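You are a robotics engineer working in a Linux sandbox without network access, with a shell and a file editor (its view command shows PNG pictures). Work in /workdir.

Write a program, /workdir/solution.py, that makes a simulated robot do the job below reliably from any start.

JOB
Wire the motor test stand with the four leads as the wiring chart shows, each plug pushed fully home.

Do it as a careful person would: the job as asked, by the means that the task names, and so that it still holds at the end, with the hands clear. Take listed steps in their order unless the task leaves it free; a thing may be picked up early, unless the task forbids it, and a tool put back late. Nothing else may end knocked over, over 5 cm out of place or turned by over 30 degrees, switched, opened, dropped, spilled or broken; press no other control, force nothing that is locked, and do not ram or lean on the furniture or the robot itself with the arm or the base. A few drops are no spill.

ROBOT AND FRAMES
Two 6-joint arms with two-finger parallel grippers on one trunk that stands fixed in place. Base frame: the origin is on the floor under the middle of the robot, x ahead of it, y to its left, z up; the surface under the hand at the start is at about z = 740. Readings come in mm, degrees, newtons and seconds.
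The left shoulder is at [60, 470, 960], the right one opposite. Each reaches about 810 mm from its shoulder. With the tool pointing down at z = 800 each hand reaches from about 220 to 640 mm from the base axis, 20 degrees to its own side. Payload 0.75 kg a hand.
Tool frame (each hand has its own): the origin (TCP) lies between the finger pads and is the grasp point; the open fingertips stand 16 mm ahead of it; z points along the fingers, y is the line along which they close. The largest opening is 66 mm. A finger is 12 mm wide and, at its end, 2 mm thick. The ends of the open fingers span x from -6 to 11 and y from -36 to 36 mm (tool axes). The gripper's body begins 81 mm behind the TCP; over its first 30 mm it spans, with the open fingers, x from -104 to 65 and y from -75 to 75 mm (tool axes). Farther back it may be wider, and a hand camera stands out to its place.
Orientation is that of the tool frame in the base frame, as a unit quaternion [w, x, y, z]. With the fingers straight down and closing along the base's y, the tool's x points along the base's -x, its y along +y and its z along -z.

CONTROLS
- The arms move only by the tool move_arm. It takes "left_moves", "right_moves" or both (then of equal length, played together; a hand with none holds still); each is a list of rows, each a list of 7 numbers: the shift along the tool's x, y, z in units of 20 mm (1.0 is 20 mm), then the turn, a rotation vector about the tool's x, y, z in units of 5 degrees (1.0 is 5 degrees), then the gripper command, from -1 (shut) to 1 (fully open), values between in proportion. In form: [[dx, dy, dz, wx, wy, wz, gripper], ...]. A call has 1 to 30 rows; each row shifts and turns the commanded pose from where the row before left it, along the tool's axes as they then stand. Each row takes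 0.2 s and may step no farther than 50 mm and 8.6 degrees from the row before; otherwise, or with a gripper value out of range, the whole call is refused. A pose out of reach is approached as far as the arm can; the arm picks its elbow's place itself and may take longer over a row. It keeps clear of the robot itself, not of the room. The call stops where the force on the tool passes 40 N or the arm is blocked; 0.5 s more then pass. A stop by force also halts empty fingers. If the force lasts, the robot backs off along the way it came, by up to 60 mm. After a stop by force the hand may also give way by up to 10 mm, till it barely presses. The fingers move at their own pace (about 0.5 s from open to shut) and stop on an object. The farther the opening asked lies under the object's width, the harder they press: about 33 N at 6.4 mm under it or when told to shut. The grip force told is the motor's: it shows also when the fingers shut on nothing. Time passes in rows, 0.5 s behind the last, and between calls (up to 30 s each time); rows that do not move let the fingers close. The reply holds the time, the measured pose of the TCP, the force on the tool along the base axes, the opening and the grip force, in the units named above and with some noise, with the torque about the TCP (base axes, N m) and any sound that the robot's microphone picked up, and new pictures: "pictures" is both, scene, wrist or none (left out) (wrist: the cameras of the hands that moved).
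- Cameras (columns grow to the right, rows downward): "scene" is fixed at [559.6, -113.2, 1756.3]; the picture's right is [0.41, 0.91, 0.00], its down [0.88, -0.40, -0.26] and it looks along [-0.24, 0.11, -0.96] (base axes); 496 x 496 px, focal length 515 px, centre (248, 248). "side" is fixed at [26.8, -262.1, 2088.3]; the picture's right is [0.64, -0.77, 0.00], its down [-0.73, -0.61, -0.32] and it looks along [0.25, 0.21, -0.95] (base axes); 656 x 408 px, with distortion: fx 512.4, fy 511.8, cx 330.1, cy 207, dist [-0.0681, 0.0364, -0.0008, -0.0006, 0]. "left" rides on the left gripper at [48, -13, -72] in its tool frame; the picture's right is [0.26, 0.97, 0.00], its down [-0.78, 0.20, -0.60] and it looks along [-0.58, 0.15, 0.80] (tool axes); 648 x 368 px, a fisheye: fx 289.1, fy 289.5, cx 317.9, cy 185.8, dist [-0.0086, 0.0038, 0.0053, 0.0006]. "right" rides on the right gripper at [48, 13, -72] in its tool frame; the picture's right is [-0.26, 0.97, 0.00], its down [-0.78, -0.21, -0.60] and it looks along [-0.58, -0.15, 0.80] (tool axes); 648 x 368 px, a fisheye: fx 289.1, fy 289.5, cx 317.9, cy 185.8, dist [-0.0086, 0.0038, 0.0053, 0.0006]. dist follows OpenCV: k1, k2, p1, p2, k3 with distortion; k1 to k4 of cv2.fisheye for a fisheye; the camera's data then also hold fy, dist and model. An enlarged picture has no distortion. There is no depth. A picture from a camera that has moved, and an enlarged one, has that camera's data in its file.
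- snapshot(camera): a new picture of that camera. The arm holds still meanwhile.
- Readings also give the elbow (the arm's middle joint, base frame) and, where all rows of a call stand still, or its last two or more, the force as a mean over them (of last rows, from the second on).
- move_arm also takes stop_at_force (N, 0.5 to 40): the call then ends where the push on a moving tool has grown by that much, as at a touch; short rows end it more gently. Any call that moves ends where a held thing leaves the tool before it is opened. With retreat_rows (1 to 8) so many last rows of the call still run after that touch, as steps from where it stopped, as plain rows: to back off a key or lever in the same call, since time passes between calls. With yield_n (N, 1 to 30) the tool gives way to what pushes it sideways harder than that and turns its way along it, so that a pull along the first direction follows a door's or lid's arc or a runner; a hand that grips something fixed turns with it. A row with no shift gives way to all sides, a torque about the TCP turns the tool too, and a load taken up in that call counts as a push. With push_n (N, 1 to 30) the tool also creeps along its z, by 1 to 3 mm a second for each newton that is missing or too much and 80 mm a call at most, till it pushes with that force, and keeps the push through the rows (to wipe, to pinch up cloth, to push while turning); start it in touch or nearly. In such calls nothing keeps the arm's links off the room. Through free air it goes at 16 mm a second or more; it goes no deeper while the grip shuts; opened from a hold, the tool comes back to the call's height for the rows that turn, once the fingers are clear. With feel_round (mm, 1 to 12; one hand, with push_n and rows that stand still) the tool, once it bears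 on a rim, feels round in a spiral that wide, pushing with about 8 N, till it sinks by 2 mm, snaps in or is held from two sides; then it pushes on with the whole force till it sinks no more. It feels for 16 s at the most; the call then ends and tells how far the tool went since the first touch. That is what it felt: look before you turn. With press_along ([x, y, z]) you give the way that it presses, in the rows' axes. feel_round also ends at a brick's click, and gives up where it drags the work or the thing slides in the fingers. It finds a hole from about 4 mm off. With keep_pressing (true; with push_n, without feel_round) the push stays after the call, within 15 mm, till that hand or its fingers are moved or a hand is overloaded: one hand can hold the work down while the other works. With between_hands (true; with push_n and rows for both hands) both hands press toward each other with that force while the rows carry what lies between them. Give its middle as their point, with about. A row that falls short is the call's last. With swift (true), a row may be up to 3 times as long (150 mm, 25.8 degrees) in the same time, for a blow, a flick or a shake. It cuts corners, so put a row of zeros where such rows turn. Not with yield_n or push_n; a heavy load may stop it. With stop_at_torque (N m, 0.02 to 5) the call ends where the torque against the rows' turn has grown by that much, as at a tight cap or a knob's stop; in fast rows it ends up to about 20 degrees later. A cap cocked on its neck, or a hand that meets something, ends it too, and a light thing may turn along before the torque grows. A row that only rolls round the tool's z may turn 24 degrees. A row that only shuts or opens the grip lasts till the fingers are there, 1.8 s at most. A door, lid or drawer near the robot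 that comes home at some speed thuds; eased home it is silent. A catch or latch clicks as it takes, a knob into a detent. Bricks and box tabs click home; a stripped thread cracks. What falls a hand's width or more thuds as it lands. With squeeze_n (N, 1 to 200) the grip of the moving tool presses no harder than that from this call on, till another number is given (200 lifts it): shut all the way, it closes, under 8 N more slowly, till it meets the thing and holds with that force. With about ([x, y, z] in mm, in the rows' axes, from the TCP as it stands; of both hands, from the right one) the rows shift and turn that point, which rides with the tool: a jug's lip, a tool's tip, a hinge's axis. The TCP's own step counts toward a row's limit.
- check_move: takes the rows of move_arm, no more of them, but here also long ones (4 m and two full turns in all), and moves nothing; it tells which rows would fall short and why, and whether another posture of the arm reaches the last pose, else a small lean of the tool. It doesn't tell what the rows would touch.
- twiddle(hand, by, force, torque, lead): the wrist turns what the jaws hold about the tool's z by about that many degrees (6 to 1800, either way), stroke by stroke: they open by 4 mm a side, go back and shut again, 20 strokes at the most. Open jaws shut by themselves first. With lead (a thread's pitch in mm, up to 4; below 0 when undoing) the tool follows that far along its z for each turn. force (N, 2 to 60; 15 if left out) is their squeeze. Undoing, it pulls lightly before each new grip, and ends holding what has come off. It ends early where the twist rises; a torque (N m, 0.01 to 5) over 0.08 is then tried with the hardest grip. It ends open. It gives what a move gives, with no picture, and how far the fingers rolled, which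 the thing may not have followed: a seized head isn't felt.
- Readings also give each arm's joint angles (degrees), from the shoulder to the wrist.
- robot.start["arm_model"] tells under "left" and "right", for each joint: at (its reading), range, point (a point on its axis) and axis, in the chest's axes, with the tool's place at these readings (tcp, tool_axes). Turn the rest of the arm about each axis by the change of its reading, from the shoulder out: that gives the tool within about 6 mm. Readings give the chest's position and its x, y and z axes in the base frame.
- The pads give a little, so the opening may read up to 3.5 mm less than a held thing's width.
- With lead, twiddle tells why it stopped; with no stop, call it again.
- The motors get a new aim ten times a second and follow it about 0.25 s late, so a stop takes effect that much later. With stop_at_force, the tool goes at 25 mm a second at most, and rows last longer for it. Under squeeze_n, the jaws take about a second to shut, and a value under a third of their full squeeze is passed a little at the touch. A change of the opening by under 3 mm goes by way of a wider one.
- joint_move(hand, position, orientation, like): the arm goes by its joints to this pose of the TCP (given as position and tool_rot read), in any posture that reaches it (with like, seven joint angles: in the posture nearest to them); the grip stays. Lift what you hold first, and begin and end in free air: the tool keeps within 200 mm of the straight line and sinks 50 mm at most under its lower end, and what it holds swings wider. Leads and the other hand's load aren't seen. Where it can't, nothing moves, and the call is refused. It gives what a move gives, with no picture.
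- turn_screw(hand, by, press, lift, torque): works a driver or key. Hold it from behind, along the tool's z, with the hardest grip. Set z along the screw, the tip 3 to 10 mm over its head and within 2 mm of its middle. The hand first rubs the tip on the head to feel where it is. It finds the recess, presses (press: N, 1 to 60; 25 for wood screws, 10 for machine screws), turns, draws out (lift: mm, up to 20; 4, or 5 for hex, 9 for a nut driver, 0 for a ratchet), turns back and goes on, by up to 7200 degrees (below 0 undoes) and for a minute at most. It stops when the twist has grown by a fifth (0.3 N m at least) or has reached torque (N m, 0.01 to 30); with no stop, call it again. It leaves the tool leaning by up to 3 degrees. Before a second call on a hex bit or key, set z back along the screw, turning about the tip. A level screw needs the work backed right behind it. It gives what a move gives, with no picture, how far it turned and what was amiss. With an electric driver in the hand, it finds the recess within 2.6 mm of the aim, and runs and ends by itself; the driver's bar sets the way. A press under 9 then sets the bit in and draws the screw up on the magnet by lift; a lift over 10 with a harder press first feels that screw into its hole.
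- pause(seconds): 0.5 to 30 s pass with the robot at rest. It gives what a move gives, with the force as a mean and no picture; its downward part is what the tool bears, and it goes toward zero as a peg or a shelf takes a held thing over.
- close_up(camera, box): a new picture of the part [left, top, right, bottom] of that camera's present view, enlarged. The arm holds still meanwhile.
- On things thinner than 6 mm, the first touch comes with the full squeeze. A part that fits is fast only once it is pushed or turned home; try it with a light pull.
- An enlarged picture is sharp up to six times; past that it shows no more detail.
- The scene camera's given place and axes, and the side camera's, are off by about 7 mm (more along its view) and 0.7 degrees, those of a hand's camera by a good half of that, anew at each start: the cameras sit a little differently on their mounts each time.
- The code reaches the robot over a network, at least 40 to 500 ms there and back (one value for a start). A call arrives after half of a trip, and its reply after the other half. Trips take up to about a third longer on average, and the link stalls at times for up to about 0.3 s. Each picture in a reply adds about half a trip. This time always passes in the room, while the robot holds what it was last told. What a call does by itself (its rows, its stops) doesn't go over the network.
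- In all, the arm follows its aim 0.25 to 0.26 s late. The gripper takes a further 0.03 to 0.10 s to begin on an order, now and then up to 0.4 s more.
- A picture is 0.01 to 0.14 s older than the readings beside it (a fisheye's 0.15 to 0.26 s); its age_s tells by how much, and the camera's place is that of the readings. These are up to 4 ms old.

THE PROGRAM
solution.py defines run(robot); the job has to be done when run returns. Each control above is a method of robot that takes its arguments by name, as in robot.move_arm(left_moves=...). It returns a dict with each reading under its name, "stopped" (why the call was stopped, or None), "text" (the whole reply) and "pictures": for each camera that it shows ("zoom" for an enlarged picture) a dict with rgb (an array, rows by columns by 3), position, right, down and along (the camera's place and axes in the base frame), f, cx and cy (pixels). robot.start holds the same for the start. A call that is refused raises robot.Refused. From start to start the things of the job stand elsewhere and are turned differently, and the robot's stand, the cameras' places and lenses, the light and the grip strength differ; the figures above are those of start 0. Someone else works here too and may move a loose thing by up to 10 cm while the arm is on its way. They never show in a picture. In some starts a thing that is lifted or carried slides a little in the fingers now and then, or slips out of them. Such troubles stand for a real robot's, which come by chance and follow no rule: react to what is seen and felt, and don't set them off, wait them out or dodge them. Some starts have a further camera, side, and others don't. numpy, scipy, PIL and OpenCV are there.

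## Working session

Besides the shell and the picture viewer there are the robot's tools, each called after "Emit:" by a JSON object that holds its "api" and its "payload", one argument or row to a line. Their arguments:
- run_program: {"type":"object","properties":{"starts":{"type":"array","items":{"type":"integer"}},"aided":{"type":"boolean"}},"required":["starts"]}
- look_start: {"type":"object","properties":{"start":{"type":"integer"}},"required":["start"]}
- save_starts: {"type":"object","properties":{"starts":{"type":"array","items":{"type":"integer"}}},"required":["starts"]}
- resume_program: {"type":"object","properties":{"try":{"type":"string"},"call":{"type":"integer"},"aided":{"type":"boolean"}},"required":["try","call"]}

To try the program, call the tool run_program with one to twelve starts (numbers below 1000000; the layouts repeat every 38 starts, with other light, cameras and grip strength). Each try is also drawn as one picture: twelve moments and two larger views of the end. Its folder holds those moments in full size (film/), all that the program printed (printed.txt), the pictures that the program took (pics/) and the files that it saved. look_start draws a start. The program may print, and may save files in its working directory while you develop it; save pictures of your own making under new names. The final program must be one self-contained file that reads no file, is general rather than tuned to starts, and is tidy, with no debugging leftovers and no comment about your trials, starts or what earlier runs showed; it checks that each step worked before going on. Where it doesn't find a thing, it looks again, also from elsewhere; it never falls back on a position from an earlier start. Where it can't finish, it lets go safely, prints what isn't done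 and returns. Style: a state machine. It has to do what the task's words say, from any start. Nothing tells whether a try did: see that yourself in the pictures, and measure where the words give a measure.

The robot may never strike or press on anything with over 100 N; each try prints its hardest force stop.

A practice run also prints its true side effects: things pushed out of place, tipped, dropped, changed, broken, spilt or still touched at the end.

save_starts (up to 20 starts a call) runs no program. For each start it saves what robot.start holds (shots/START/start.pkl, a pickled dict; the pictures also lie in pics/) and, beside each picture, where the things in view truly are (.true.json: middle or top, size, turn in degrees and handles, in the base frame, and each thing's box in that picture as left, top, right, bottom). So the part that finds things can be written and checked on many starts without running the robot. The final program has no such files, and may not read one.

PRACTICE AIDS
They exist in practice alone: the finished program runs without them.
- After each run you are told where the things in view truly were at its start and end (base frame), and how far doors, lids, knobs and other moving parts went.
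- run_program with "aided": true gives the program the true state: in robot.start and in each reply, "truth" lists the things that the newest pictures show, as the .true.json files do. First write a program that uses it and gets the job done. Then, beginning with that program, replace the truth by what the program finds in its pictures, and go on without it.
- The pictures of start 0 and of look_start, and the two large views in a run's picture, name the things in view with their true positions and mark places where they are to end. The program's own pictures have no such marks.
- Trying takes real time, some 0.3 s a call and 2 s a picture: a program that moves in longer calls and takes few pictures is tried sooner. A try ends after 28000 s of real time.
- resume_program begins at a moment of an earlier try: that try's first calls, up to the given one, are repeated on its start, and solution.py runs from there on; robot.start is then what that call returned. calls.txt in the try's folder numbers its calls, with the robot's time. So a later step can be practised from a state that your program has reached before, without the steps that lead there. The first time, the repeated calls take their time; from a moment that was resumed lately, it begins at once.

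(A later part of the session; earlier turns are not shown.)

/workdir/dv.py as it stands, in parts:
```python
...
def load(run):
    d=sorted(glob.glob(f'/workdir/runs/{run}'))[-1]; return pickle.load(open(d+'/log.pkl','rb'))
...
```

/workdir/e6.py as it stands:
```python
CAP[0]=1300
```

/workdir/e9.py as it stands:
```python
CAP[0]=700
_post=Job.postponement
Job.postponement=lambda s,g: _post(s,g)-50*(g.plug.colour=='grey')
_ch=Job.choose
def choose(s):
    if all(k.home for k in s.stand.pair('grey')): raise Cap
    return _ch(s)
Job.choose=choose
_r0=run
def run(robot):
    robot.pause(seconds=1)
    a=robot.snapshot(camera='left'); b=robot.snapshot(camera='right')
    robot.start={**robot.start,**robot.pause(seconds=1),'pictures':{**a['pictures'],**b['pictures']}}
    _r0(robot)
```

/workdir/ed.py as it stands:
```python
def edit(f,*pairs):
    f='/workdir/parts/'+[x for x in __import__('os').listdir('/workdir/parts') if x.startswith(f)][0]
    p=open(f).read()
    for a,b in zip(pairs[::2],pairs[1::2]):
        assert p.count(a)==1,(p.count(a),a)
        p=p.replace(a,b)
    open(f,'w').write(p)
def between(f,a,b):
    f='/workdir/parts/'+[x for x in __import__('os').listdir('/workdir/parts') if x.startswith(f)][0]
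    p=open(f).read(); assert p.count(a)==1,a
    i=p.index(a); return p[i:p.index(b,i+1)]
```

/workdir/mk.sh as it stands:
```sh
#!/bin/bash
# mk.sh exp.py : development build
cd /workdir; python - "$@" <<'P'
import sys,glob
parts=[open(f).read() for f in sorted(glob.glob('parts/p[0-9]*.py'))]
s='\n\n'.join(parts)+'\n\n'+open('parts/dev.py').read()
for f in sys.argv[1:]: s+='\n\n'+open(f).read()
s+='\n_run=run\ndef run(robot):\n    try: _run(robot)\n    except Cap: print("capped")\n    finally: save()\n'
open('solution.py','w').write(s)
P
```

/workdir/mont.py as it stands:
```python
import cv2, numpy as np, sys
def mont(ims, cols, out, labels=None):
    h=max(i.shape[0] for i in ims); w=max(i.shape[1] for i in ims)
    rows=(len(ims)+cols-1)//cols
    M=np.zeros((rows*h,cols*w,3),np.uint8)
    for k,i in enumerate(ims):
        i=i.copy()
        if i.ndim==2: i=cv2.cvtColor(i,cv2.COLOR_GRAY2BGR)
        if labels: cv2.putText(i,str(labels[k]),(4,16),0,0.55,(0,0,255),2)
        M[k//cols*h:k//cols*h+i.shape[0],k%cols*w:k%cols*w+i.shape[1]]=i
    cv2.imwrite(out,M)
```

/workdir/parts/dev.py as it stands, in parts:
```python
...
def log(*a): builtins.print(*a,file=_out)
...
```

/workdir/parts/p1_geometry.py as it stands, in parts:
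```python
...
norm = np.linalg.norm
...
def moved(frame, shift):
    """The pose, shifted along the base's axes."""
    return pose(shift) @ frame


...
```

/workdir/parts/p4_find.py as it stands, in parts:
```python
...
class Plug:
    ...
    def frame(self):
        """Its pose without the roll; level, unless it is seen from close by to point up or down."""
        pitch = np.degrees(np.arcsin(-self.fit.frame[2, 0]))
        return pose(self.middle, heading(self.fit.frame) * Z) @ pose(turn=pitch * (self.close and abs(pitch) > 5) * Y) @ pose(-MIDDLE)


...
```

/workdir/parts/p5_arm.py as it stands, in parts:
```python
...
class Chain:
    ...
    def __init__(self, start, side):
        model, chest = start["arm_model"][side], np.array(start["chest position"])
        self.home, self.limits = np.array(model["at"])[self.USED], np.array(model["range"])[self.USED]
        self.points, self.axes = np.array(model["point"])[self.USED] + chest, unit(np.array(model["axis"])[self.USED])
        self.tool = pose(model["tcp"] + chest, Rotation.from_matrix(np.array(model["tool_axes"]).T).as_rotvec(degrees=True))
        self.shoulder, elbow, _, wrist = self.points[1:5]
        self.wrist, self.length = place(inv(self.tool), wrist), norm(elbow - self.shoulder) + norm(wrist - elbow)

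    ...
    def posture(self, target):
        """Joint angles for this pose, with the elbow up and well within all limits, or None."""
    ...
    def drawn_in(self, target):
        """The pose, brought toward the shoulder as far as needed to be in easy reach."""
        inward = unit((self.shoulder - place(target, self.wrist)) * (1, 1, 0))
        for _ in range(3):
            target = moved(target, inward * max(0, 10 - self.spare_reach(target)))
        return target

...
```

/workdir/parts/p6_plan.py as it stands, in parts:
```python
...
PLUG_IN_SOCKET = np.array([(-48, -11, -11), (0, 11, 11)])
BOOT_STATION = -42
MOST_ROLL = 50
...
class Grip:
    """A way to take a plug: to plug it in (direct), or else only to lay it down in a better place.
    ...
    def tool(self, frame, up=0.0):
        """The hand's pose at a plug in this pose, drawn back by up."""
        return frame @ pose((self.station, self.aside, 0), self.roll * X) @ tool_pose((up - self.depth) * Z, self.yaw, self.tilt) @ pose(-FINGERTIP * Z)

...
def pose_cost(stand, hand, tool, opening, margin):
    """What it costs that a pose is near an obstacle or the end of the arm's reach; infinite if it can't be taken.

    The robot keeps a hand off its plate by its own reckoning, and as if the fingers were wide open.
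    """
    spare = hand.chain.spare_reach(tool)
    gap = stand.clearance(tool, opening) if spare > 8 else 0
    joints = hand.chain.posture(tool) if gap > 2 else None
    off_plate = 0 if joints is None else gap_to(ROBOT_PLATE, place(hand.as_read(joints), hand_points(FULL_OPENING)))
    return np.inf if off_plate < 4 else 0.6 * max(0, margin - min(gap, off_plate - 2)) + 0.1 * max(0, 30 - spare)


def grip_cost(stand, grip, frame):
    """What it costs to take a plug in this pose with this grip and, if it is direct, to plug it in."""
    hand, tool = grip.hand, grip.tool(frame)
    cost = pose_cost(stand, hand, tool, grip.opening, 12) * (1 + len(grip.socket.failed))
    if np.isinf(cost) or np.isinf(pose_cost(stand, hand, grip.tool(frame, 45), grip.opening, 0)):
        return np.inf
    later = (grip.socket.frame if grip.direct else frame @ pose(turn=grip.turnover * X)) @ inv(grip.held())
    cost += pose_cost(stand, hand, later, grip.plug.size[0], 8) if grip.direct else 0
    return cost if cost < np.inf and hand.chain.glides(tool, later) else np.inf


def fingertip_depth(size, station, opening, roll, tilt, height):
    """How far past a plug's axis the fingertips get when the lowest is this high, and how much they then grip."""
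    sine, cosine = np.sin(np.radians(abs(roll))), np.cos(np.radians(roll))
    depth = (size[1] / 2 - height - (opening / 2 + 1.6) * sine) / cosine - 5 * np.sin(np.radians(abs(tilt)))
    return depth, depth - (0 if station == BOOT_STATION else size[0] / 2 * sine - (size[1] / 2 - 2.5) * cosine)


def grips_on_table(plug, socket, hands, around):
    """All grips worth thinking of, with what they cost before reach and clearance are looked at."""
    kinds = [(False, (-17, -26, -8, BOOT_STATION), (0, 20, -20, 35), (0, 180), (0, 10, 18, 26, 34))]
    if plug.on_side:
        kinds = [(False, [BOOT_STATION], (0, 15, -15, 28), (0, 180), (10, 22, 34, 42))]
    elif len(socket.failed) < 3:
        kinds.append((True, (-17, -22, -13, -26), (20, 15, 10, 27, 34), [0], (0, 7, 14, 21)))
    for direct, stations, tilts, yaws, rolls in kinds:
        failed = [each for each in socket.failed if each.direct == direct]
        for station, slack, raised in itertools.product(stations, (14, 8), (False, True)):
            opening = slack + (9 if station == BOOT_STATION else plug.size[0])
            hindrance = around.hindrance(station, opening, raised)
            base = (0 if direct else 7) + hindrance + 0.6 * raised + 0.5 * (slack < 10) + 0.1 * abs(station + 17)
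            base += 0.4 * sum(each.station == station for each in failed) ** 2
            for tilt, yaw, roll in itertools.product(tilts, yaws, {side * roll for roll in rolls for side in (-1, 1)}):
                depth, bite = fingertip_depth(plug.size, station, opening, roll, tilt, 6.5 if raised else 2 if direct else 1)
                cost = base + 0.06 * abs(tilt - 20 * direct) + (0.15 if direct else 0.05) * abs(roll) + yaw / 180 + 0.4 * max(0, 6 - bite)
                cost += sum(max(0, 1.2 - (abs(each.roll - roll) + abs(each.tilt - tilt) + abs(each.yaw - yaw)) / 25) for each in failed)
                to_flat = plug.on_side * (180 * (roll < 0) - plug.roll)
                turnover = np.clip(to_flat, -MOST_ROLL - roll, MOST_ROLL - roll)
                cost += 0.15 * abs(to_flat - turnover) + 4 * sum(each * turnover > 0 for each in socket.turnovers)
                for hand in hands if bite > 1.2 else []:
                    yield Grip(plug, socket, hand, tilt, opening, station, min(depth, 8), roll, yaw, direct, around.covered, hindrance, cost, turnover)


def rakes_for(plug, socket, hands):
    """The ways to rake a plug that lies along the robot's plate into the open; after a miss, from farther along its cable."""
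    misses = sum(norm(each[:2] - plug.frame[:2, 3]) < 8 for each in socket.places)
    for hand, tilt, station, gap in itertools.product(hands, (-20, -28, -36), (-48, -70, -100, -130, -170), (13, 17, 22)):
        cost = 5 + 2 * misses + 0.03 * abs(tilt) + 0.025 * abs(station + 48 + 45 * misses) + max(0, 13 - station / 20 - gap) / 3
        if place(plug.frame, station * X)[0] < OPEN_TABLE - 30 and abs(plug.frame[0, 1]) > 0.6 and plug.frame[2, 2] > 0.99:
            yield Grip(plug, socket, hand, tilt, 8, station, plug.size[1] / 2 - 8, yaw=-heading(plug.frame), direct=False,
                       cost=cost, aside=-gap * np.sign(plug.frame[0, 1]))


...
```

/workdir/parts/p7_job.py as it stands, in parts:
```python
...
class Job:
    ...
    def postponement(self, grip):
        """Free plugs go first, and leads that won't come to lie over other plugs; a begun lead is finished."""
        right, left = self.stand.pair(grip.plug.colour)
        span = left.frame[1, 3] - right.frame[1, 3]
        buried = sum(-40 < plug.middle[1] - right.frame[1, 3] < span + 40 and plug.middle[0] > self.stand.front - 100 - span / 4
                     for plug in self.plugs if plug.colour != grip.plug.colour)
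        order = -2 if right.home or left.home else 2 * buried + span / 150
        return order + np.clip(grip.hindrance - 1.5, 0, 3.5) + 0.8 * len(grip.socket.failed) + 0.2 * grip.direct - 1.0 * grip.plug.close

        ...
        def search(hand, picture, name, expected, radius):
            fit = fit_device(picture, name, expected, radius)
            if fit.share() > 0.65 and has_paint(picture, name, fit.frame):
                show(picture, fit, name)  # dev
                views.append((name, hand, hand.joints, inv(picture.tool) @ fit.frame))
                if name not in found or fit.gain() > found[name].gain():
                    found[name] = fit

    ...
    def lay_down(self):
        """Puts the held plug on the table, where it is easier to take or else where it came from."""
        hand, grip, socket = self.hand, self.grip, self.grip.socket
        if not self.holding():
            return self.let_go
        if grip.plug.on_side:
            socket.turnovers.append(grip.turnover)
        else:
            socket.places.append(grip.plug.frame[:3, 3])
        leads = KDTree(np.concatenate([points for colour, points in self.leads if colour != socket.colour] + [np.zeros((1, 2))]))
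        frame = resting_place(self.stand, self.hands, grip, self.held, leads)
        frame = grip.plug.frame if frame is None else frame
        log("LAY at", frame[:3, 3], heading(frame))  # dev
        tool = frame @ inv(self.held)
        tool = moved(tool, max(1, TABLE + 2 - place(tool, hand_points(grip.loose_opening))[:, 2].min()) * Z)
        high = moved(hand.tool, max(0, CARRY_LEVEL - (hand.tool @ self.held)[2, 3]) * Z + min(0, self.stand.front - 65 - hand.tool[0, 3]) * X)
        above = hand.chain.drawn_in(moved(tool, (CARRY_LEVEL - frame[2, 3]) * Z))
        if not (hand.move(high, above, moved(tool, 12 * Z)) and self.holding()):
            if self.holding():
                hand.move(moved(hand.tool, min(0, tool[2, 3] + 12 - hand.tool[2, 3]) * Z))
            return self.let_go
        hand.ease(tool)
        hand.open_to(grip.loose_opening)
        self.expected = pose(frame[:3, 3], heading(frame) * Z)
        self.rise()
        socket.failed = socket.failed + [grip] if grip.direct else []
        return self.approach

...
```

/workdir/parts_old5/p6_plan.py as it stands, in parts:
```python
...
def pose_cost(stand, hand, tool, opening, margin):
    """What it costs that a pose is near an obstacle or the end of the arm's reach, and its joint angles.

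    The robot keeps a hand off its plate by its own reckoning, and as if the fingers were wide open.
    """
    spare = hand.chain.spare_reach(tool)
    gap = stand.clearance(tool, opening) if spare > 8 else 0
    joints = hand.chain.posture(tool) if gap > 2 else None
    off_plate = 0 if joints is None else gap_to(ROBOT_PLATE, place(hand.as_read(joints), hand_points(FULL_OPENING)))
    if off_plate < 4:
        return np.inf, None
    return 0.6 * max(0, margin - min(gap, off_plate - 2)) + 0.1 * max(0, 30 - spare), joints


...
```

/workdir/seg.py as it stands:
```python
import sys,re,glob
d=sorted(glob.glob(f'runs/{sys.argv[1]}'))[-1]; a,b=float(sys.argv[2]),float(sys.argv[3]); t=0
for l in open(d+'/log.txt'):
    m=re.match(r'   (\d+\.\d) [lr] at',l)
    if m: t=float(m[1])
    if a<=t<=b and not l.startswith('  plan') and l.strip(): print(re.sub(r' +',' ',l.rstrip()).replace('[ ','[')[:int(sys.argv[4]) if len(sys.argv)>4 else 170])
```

View /workdir/v/a.png

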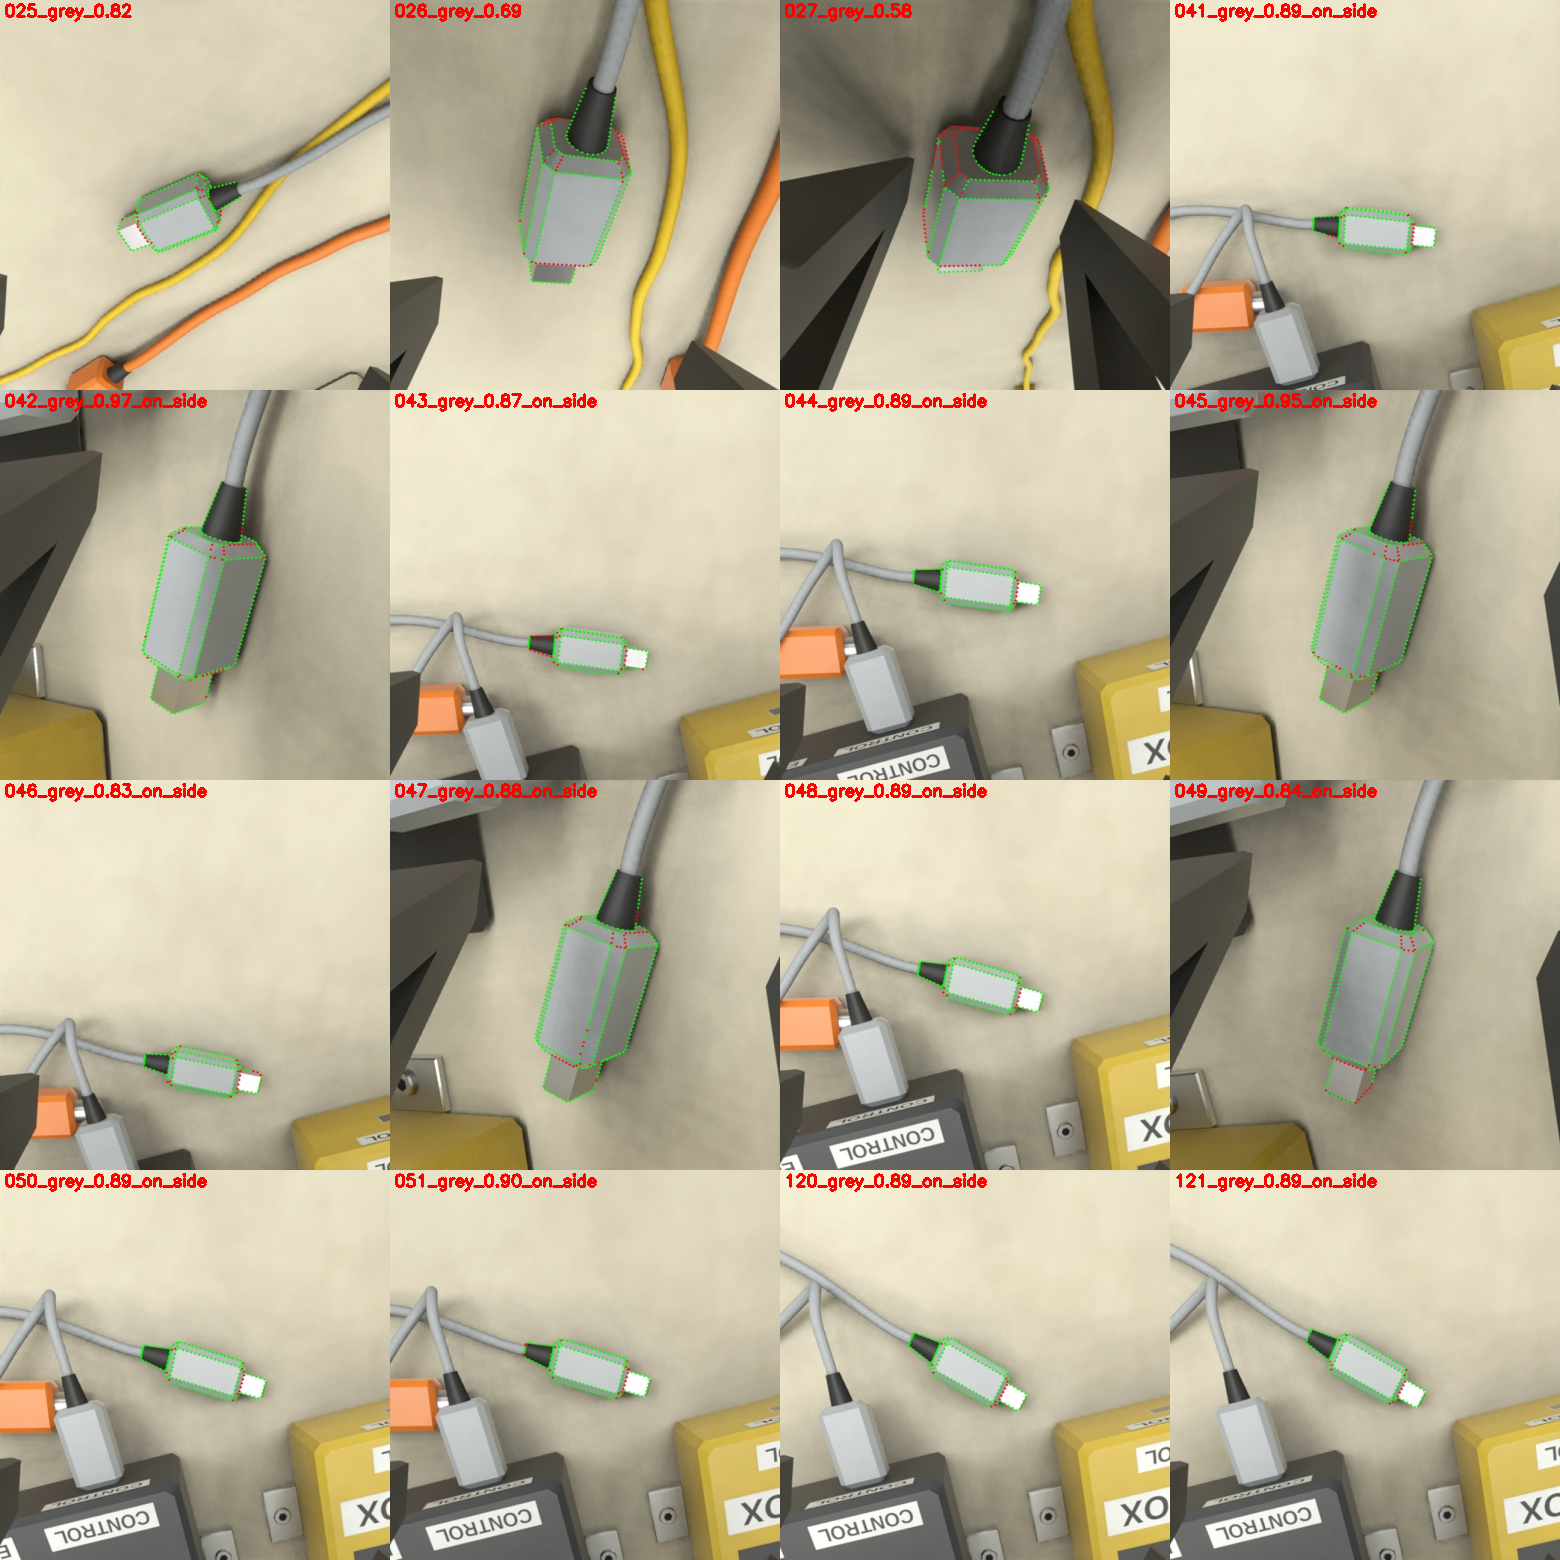

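```bash
cd /workdir && python seg.py 036_start75 198 295 230 | grep -v both: | grep -v 'PRESS\|REL' | sed 's/(the readings.*//' | cut -c1-170| head -60; python seg.py 036_start75 726 765 170 | head -24;  python - <<'P'
import pickle,glob,numpy as np
np.set_printoptions(precision=0,suppress=True,linewidth=150)
for d in sorted(glob.glob('runs/03[16]*')):
    q=np.array([m['q'] for m in pickle.load(open(d+'/log.pkl','rb'))[1]])
    print(d,q.min(0),q.max(0))
P
```

```text
 198.1 l at [507.9 230.9 944.1] 1 err [1.8 1.4 0.2] F [-15.5 8.6 -3.5] w 65.9 g 0.1
 [44] grey 0.89 on side: share 0.93 n 173 cost 0.0 [490.9 256.6 746.8] hd 68.7 [90.1 1. ]
STATE choose
 PLAN grey [485. 241. 747.] -> jog b t2f2 left SHIFT st -42 op 17 dep 3.4 roll -34 tilt -15 yaw 0 hind 0.0 cost 17.3 post -1.4 close
STATE grasp
 203.4 l at [447.2 230.8 878.4] 15 err [-0.2 -2.1 3.9] F [8.8 -4.6 -3.4] w 52.1 g 0.0
 205.8 l at [446.9 234.3 793.6] 9 err [-0.5 1.4 -1. ] F [0. -0.8 4.1] w 52.1 g 0.1
 [45] grey 0.95 on side: share 0.88 n 313 cost 25.5 [490.7 260.3 747.5] hd 68.6 [89.7 -0.5]
 208.4 l at [445.3 235.9 791.5] 1 err [-2.1 3. -3.1] F [-4.4 2. 1.1] w 17.0 g 0.1
 209.4 l at [464. 229.8 769.2] 2 err [0.7 -0.6 0.3] F [-6. 2.2 5.6] w 17.0 g 0.2
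 211.0 l at [471.5 225.9 760.5] 5 err [0.9 -1.7 3.2] F [-6.7 3.4 9.8] w 17.6 g 1.1
 212.3 l at [472.6 225.7 760. ] 3 err [2. -1.9 2.7] F [-7.8 3. 8.3] w 17.6 g 1.0
GRASP error [-1.02 -2.56 2.67]
 217.9 l at [473.8 225.3 761. ] 1 err [3.2 -2.3 3.7] F [-6.5 0.8 8.2] w 8.1 g 21.9
STATE lift
 219.3 l at [437. 231.1 808. ] 4 err [-0.9 2.6 -4.4] F [6.7 -2.2 -5.7] w 0.0 g 17.4
STATE lay_down
STATE let_go
 220.3 l at [436.7 231.4 807.9] 1 err [-1.1 2.9 -4.6] F [8. -3.3 -4.4] w 17.0 g 0.0
 222.8 l at [421.7 244.6 889.3] 9 err [-0.9 3.2 -0.7] F [-1.3 -1.1 -6. ] w 17.0 g 0.1
STATE approach
 226.6 l at [473.2 240.1 945. ] 16 err [1.4 2.6 -2.5] F [-12.9 8.9 -2.5] w 65.9 g 0.0
 [46] grey 0.83 on side: share 0.87 n 157 cost 25.1 [499.8 255.6 748.7] hd 65.5 [89.9 -1.7]
STATE choose
 PLAN grey [493. 240. 748.] -> jog b t3f3 left SHIFT st -42 op 17 dep 3.4 roll -34 tilt -15 yaw 0 hind 0.0 cost 20.5 post -0.6 close
STATE grasp
 232.0 l at [456.6 232.4 878.6] 15 err [1.5 -2. 3.2] F [8.2 -4.4 -4.7] w 51.8 g 0.0
 234.2 l at [454.8 236.2 794.2] 8 err [-0.3 1.8 -1.2] F [1.3 -1.2 3.3] w 51.8 g 0.1
 [47] grey 0.88 on side: share 0.87 n 325 cost 0.0 [499.3 258.9 748.2] hd 65.5 [89.6 -1.6]
 236.8 l at [455.6 237.2 793.7] 1 err [0.5 2.8 -1.8] F [2.3 -1.2 3.3] w 16.7 g 0.1
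 237.8 l at [468.1 230.4 768.5] 2 err [-2.1 -0.1 -0.7] F [-5.3 1. 5.6] w 16.7 g 0.0
 239.4 l at [478.2 225.4 760.1] 5 err [0.8 -1.9 2.5] F [-7.3 2.6 8. ] w 17.3 g 0.6
 240.7 l at [479.5 225.2 759.6] 3 err [2.1 -2. 2. ] F [0. -1.2 6.2] w 17.3 g 0.8
GRASP error [-0.98 -2.78 2. ]
 241.7 l at [479.4 225.1 759.7] 1 err [2. -2.1 2.1] F [-1.3 -1.2 7.2] w 13.2 g 22.0
STATE let_go
 242.7 l at [479.2 225.8 758.8] 1 err [1.8 -1.5 1.2] F [0.4 -1.7 5.1] w 17.6 g 0.9
 245.5 l at [464.1 239.1 886.9] 11 err [-1.7 2.5 -3.1] F [-1.7 -0.8 -5.9] w 17.0 g 0.0
STATE approach
 249.5 l at [513.8 228.9 942.3] 16 err [0.5 -0.4 -2.8] F [-13.6 8.8 -2.3] w 65.6 g 0.1
 [48] grey 0.89 on side: share 0.92 n 177 cost 0.0 [503.8 256.2 747.6] hd 62.7 [90. 0.]
STATE choose
 PLAN grey [496. 241. 748.] -> jog b t4f4 left SHIFT st -42 op 17 dep 4.9 roll -22 tilt -15 yaw 0 hind 0.0 cost 24.4 post 0.2 close
STATE grasp
 254.7 l at [466.9 232.8 880.9] 14 err [-1. 0.7 1.8] F [9.6 -4.5 -3.6] w 51.6 g 0.1
 256.1 l at [468.6 232.3 799.9] 4 err [0.7 0.2 0.8] F [1.1 -2.2 4.7] w 51.6 g 0.0
 [49] grey 0.84 on side: share 0.88 n 308 cost 0.0 [503. 260. 747.9] hd 62.8 [89.8 -1.1]
 258.7 l at [468.5 232.8 798.6] 1 err [0.5 0.7 -0.5] F [0.5 -2.5 3.3] w 17.6 g 0.1
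 259.7 l at [476.6 230.7 770.7] 2 err [-0.9 0.1 0.4] F [-7.4 2.2 4.4] w 17.6 g 0.0
 261.3 l at [485.5 225.5 762.5] 5 err [3.4 -2.6 5.1] F [-6.1 1.2 9.5] w 18.1 g 0.8
 262.8 l at [485.9 225.6 761.7] 4 err [3.7 -2.6 4.3] F [1.8 -1.2 8.6] w 18.9 g 3.0
GRASP error [-0.58 -4.49 4.34]
 263.8 l at [485.4 225.4 761.5] 1 err [3.3 -2.7 4.2] F [-2. -0.5 11.4] w 13.2 g 21.7
STATE let_go
 264.8 l at [484.1 225.9 761. ] 1 err [2. -2.3 3.6] F [-2.2 -0.1 9.4] w 18.4 g 2.8
 266.9 l at [472.9 240.4 879.7] 7 err [-2.9 5.7 -10.3] F [-1.2 0.3 -5.5] w 17.3 g 0.0
STATE approach
 270.3 l at [515.6 229.7 941.8] 14 err [-0.8 -0.6 -2.7] F [-15.8 9.3 -2.5] w 65.9 g 0.0
 [50] grey 0.89 on side: share 0.92 n 178 cost 0.0 [505.3 258.5 747.7] hd 61.8 [90.1 -0.3]
STATE choose
 726.0 l at [519.9 232.3 943.2] 1 err [1.4 -0.5 -0.7] F [20.4 -11. 1.7] w 65.9 g 0.1
 [162] grey 0.89 on side: share 0.91 n 161 cost 0.0 [508.7 256.3 746.4] hd 50.1 [90.2 0.7]
STATE choose
 PLAN grey [498. 243. 747.] -> jog b t9f9 left SHIFT st -42 op 17 dep 4.6 roll -34 tilt 0 yaw 0 hind 0.0 cost 48.9 post 4.2 close
STATE grasp
 730.8 l at [458.4 242.5 879. ] 13 err [0.8 -1.7 5.6] F [7.7 -4.1 -3.8] w 52.1 g 0.1
 733.2 l at [457.4 246.5 791.2] 9 err [-0.2 2.3 -2.2] F [-0.2 0.3 0.4] w 52.1 g 0.0
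 [163] grey 0.97 on side: share 0.87 n 304 cost 0.0 [509.3 259. 748.7] hd 49.9 [89.6 0.1]
 735.7 l at [456.4 246.8 790.3] 1 err [-1.2 2.6 -3.1] F [-1.6 0.8 0.1] w 17.0 g 0.0
 736.8 l at [470.1 235. 769.8] 2 err [-1.4 -1. 0.1] F [-4.9 3.6 6.4] w 17.0 g 0.1
 738.4 l at [477.2 229.7 758.8] 5 err [-0.2 -1.3 0.6] F [-7.7 3.8 5.1] w 17.0 g 0.3
 739.6 l at [479.3 230. 759. ] 3 err [1.8 -0.9 0.8] F [-3.9 1.4 6. ] w 17.0 g 0.2
GRASP error [0.49 -2.01 0.83]
 740.8 l at [480.1 231.2 759.1] 1 err [2.7 0.3 1. ] F [-3.6 1. 4.9] w 2.4 g 22.0
STATE lift
 742.6 l at [447.2 246.3 809.9] 6 err [0.1 0.5 -0.6] F [7.1 -3.5 -6.2] w 2.4 g 22.2
STATE lay_down
LAY at [508.71 256.26 746.67] 50.14542399539907
 745.9 l at [476.4 229.9 770.8] 13 err [-1.8 0.4 -1.8] F [-5. 4.3 5.7] w 2.4 g 21.6
 747.5 l at [479.2 229. 761.9] 5 err [1. -0.4 1.3] F [-4.2 3. 6. ] w 2.4 g 22.3
 748.5 l at [478.7 228.2 761. ] 1 err [0.5 -1.3 0.4] F [-6.2 4.2 5.8] w 16.5 g 0.0
 751.5 l at [466.2 240.7 891.1] 12 err [0.3 1.7 1.1] F [-1.2 0. -5.9] w 16.5 g 0.1
STATE approach
 755.2 l at [518. 231.7 940.6] 14 err [-0.4 -0.8 -3.1] F [-7.2 3.8 -1.5] w 65.9 g 0.0
runs/031_start24 [  9. -14.  30. -44.  23. -63.] [ 66.  62. 134.  34. 106. 152.]
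runs/031_start25 [  1. -15.  30. -47.  17. -64.] [ 58.  61. 123.  21. 106. 156.]
runs/031_start28 [ -4. -23.  31. -39.  20. -57.] [ 63.  60. 130.  26. 107. 156.]
runs/031_start29 [ -0. -24.  29. -34.  20. -47.] [ 62.  63. 133.  25. 106. 162.]
runs/031_start30 [ 10. -13.  30. -34.  20. -36.] [ 65.  62. 135.  19. 107. 153.]
runs/031_start31 [  1. -23.  31. -33.  18. -70.] [ 68.  57. 130.  30. 107. 159.]
runs/031_start32 [-13. -12.  32. -34.  20. -80.] [ 62.  60. 133.  32. 107. 153.]
runs/031_start49 [  1. -25.  31. -34.  18. -46.] [ 63.  57. 132.  28. 107. 162.]
runs/036_start72 [  2. -24.  31. -42.  18. -79.] [ 69.  56. 136.  24. 107. 167.]
runs/036_start74 [ -1. -25.  30. -40.  18. -52.] [ 64.  60. 132.  25. 107. 159.]
runs/036_start75 [ -0. -13.  31. -38.   7. -69.] [ 61.  61. 134. 151. 108. 159.]
runs/036_start76 [ -2. -24.  31. -34.  18. -68.] [ 65.  62. 134.  30. 107. 155.]
runs/036_start80 [   3.  -22.   32. -102.   16.  -93.] [ 67.  56. 138.  27. 107. 165.]
runs/036_start84 [-14. -21.  49. -34.  18. -63.] [ 65.  51. 135.  31. 107. 161.]
runs/036_start86 [  0. -24.  31. -63.  18. -47.] [ 66.  61. 136.  25. 106. 161.]
runs/036_start99 [ -2. -26.  29. -48.  20. -49.] [ 69.  59. 139.  25. 107. 151.]
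```

```bash
cd /workdir && python - <<'P'
from ed import *
edit('p5','''        self.points, self.axes = np.array''','''        self.limits[3:5] = np.clip(self.limits[3:5], [[-128], [2]], 128)  # the wrist neither straightens nor flips
        self.points, self.axes = np.array''')
edit('p6',
between('p6','    kinds = [(False, (-17','        failed = ['),
'''    kinds = [(False, (-17, -26, -8), (0, 20, -20, 35), (0, 180), (0, 10, 18, 26, 34)),
             (False, [BOOT_STATION], (14, 28), (0, 180), (26, 34) if plug.on_side else (0, 10, 18, 26, 34))]
    if not plug.on_side and len(socket.failed) < 3:
        kinds.append((True, (-17, -22, -13, -26), (20, 15, 10, 27, 34), [0], (0, 7, 14, 21)))
    for direct, stations, tilts, yaws, rolls in kinds:
''',
between('p6','            for tilt, yaw, roll in itertools.product(tilts','\n\ndef rakes_for'),
'''            for lean, yaw, roll in itertools.product(tilts, yaws, {side * roll for roll in rolls for side in (-1, 1)}):
                tilt, to_flat = -lean if yaw else lean, plug.on_side * (180 * (roll < 0) - plug.roll)
                turnover = np.clip(to_flat, -MOST_ROLL - roll, MOST_ROLL - roll) * (station == BOOT_STATION)
                depth, bite = fingertip_depth(plug.size, station, opening, roll, tilt, 6.5 if raised else 2 if direct else 0.5)
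                cost = base + 0.06 * abs(tilt - 20 * direct) + (0.15 if direct else 0.05) * abs(roll) + yaw / 180 + 0.4 * max(0, 6 - bite)
                cost += sum(max(0, 1.2 - (abs(each.roll - roll) + abs(each.tilt - tilt) + abs(each.yaw - yaw)) / 25) for each in failed)
                cost += ((to_flat - turnover) / 28 if turnover else 3.3 * plug.on_side) ** 2 + 3 * sum(each * turnover > 0 for each in socket.turnovers)
                for hand in hands if bite > 1.2 else []:
                    yield Grip(plug, socket, hand, tilt, opening, station, min(depth, 8), roll, yaw, direct, around.covered, hindrance, cost, turnover)
''',
'''    return np.inf if off_plate < 4 else 0.6 * max(0, margin - min(gap, off_plate - 2)) + 0.1 * max(0, 30 - spare)
''','''    if off_plate < 4:
        return np.inf
    return 0.6 * max(0, margin - min(gap, off_plate - 2)) + 0.1 * max(0, 30 - spare) + 0.3 * max(0, 30 - joints[4])
''',
'''near an obstacle or the end of the arm's reach;''','''near an obstacle or the end of the arm's range;''',
'''    hand, tool = grip.hand, grip.tool(frame)
''','''    hand, tool, near = grip.hand, grip.tool(frame), grip.tool(frame, 45)
''',
'''    if np.isinf(cost) or np.isinf(pose_cost(stand, hand, grip.tool(frame, 45), grip.opening, 0)):
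''','''    if np.isinf(cost) or np.isinf(pose_cost(stand, hand, near, grip.opening, 0)) or hand.chain.posture(hand.chain.drawn_in(moved(near, 80 * Z))) is None:
''',
'BOOT_STATION = -42','BOOT_STATION = -42.5')
edit('p7','''        if grip.plug.on_side:
            socket.turnovers.append''','''        if grip.turnover:
            socket.turnovers.append''')
P
python - <<'P'
import pickle,glob,numpy as np,re
np.set_printoptions(precision=0,suppress=True,linewidth=150)
# wrist bend while gripping
for d in sorted(glob.glob('/workdir/runs/03[16]*')):
    M=pickle.load(open(d+'/log.pkl','rb'))[1]
    q=np.array([m['q'] for m in M if 2<float(re.search(m['side']+r'_gripper_width: (\S+)',m['text'])[1])<25])
    print(d[-8:],q[:,4].min().round(),end='; ')
P
python - <<'P'
import cv2
from mont import mont
ims=[cv2.imread(f'/workdir/runs/036_start{k}/film.png')[600:,:] for k in (72,99)]
import numpy as np
cv2.imwrite('/workdir/v/a.png',np.vstack(ims))
P
ls runs/036_start72/film runs/036_start72/o | tail -32 | tr '\n' ' '
```

```text
_start24 23.0; _start25 17.0; _start28 20.0; _start29 20.0; _start30 20.0; _start31 18.0; _start32 20.0; _start49 18.0; _start72 18.0; _start74 18.0; _start75 7.0; _start76 18.0; _start80 16.0; _start84 18.0; _start86 18.0; _start99 20.0; 134_both.jpg 135_both.jpg 136_both.jpg 137_both.jpg 138_both.jpg 139_both.jpg 140_both.jpg 141_inspect_green_0.07_0.99.jpg 142_green_0.95.jpg 143_green_1.00.jpg 144_green_0.99.jpg 145_held.jpg 146_both.jpg 147_both.jpg 148_both.jpg 149_both.jpg 150_both.jpg 151_both.jpg 152_both.jpg 153_both.jpg 154_both.jpg 155_both.jpg 156_both.jpg 157_inspect_green_-0.01_0.85.jpg 158_inspect_green_0.03_0.84.jpg 159_inspect_yellow_0.45_0.86.jpg 160_inspect_orange_-0.10_0.86.jpg 161_inspect_orange_-0.10_1.00.jpg 162_inspect_yellow_0.13_0.99.jpg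 163_inspect_green_0.02_0.99.jpg 164_inspect_grey_0.04_0.99.jpg 165_inspect_grey_-0.03_0.97.jpg 
```

View /workdir/v/a.png

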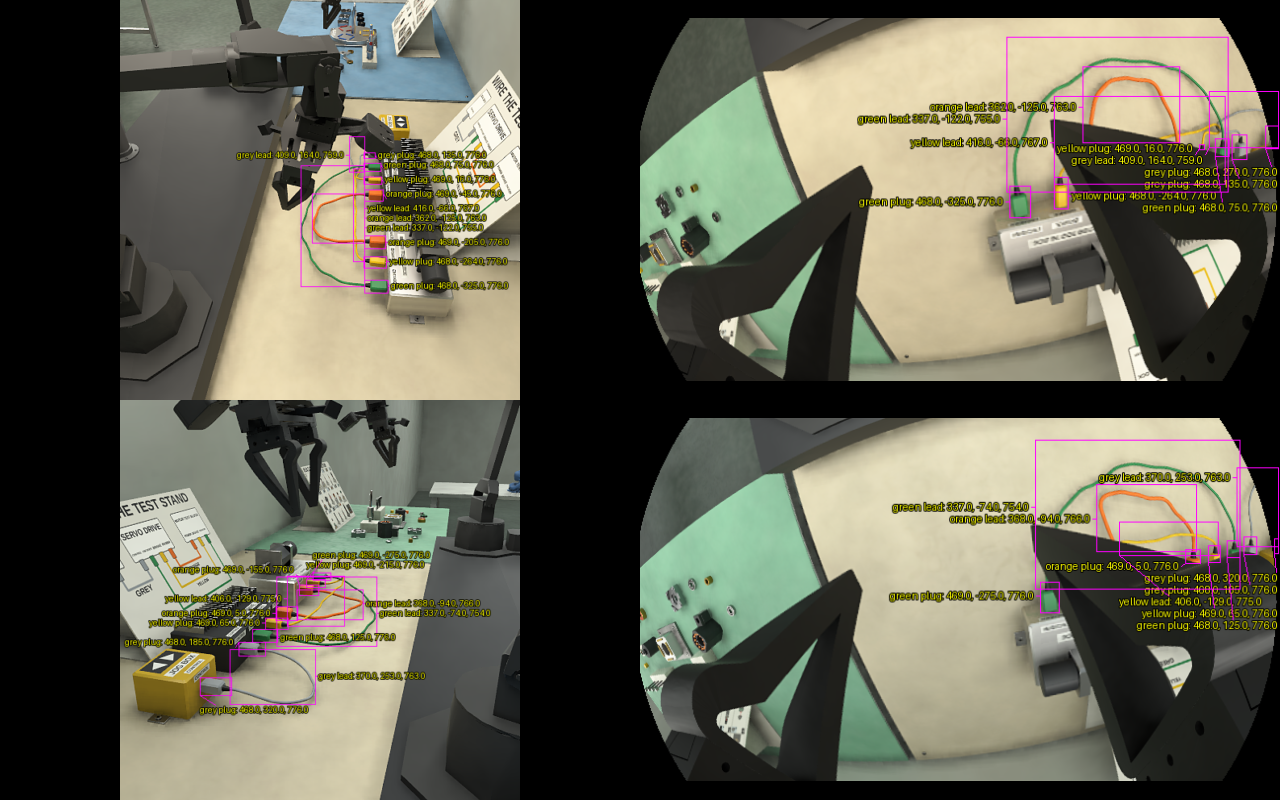

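```bash
cd /workdir && python - <<'P'
from ed import *
edit('p6','''    if off_plate < 4:
        return np.inf
    return 0.6 * max(0, margin - min(gap, off_plate - 2)) + 0.1 * max(0, 30 - spare) + 0.3 * max(0, 30 - joints[4])
''','''    return np.inf if off_plate < 4 else 0.6 * max(0, margin - min(gap, off_plate - 2)) + 0.1 * max(0, 30 - spare)
''')
edit('p7','''        """Free plugs go first, and leads that won't come to lie over other plugs; a begun lead is finished."""
''','''        """Free plugs go first, and leads that won't come to lie over other plugs; a begun lead is finished.

        Of a lead's two ends, the one with the shorter way goes first, so that it doesn't roll the other over.
        """
''','''        order = -2 if right.home or left.home else 2 * buried + span / 150
''','''        order = -2 if right.home or left.home else 2 * buried + span / 150 + norm(grip.plug.middle - grip.socket.frame[:3, 3]) / 500
''')
P
echo 'CAP[0]=2200' > e6.py; ./mk.sh e9.py && python -c "import solution"; grep -n ' 16[0-9]\.[0-9] s' runs/036_start75/calls.txt
```

```text
130:130 160.5 s move_arm
131:131 162.3 s move_arm
132:132 163.7 s move_arm
133:133 164.8 s pause
134:134 164.9 s close_up
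135:135 167.2 s move_arm
136:136 168.3 s pause
137:137 168.5 s close_up
```

```bash
cd /workdir && ls && cat mk.sh final.sh && cat e9.py e6.py && python -c "import solution" && wc -l parts/*.py
```

```text
base.py
caldev.py
calfin.py
calplug.py
cover.py
dv.py
e1.py
e2.py
e3.py
e4.py
e5.py
e6.py
e7.py
e8.py
e9.py
ed.py
final.sh
geo.py
kin.py
lad.py
log.txt
mk.sh
mont.py
moves020.pkl
ov.py
parts
parts_old1
parts_old2
parts_old3
parts_old4
parts_old5
pics
pics020.pkl
pushes.py
runs
seg.py
seqs.pkl
shots
solution.py
start0
summ.py
summ2.py
t.py
t1.py
t10.py
t11.py
t12.py
t13.py
t14.py
t15.py
t16.py
t2.py
t3.py
t4.py
t5.py
t6.py
t7.py
t8.py
t9.py
v
wd.py
#!/bin/bash
# mk.sh exp.py : development build
cd /workdir; python - "$@" <<'P'
import sys,glob
parts=[open(f).read() for f in sorted(glob.glob('parts/p[0-9]*.py'))]
s='\n\n'.join(parts)+'\n\n'+open('parts/dev.py').read()
for f in sys.argv[1:]: s+='\n\n'+open(f).read()
s+='\n_run=run\ndef run(robot):\n    try: _run(robot)\n    except Cap: print("capped")\n    finally: save()\n'
open('solution.py','w').write(s)
P
#!/bin/bash
# final.sh [out] : the self-contained build
cd /workdir; python - "${1:-solution.py}" <<'P'
import sys,glob
parts=[open(f).read().strip('\n') for f in sorted(glob.glob('parts/p[0-9]*.py'))]
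s='\n\n\n'.join(parts)+'\n'
s=''.join(l for l in s.splitlines(True) if not l.rstrip().endswith('# dev'))
open(sys.argv[1],'w').write(s)
P
CAP[0]=700
_post=Job.postponement
Job.postponement=lambda s,g: _post(s,g)-50*(g.plug.colour=='grey')
_ch=Job.choose
def choose(s):
    if all(k.home for k in s.stand.pair('grey')): raise Cap
    return _ch(s)
Job.choose=choose
_r0=run
def run(robot):
    robot.pause(seconds=1)
    a=robot.snapshot(camera='left'); b=robot.snapshot(camera='right')
    robot.start={**robot.start,**robot.pause(seconds=1),'pictures':{**a['pictures'],**b['pictures']}}
    _r0(robot)
CAP[0]=2200
   34 parts/dev.py
  118 parts/p1_geometry.py
  116 parts/p2_models.py
  224 parts/p3_fit.py
  122 parts/p4_find.py
  260 parts/p5_arm.py
  240 parts/p6_plan.py
  458 parts/p7_job.py
 1572 total
```

Emit:
{"api": "resume_program", "payload": {
  "try": "036_start75",
  "call": 137
}}

```text
start 75: the program ran to its end; ended at 703 s after 468 calls; force stops 0; side effects: none; picture: runs/037_start75/film.png
truly, at the start (base frame, mm): orange lead middle [456.0, -39.0, 745.0]; orange plug middle [493.0, 161.0, 750.0], turned -13.0 degrees; orange plug middle [428.0, -240.0, 750.0], turned 174.0 degrees; grey lead middle [432.0, 61.0, 744.0]; grey plug middle [465.0, 240.0, 748.0], turned -11.0 degrees; grey plug middle [384.0, -115.0, 748.0], turned 160.0 degrees; yellow lead middle [402.0, -167.0, 743.0]; yellow plug middle [415.0, 85.0, 748.0], turned -4.0 degrees; yellow plug middle [382.0, -419.0, 748.0], turned 176.0 degrees; green lead middle [243.0, -21.0, 743.0]; green plug middle [245.0, 292.0, 747.0], turned -1.0 degrees; green plug middle [237.0, -333.0, 747.0], turned 179.0 degrees
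truly, at the end (base frame, mm): orange lead middle [412.0, -75.0, 762.0]; orange plug middle [519.0, 5.0, 776.0], turned -90.0 degrees; orange plug middle [519.0, -155.0, 776.0], turned -90.0 degrees; grey lead middle [446.0, 156.0, 751.0]; grey plug middle [484.0, 244.0, 750.0], turned 106.0 degrees; grey plug middle [518.0, 185.0, 776.0], turned -90.0 degrees; yellow lead middle [401.0, -74.0, 756.0]; yellow plug middle [519.0, 65.0, 776.0], turned -90.0 degrees; yellow plug middle [519.0, -215.0, 776.0], turned -90.0 degrees; green lead middle [387.0, -77.0, 754.0]; green plug middle [518.0, 125.0, 776.0], turned -90.0 degrees; green plug middle [518.0, -275.0, 776.0], turned -90.0 degrees
capped
```

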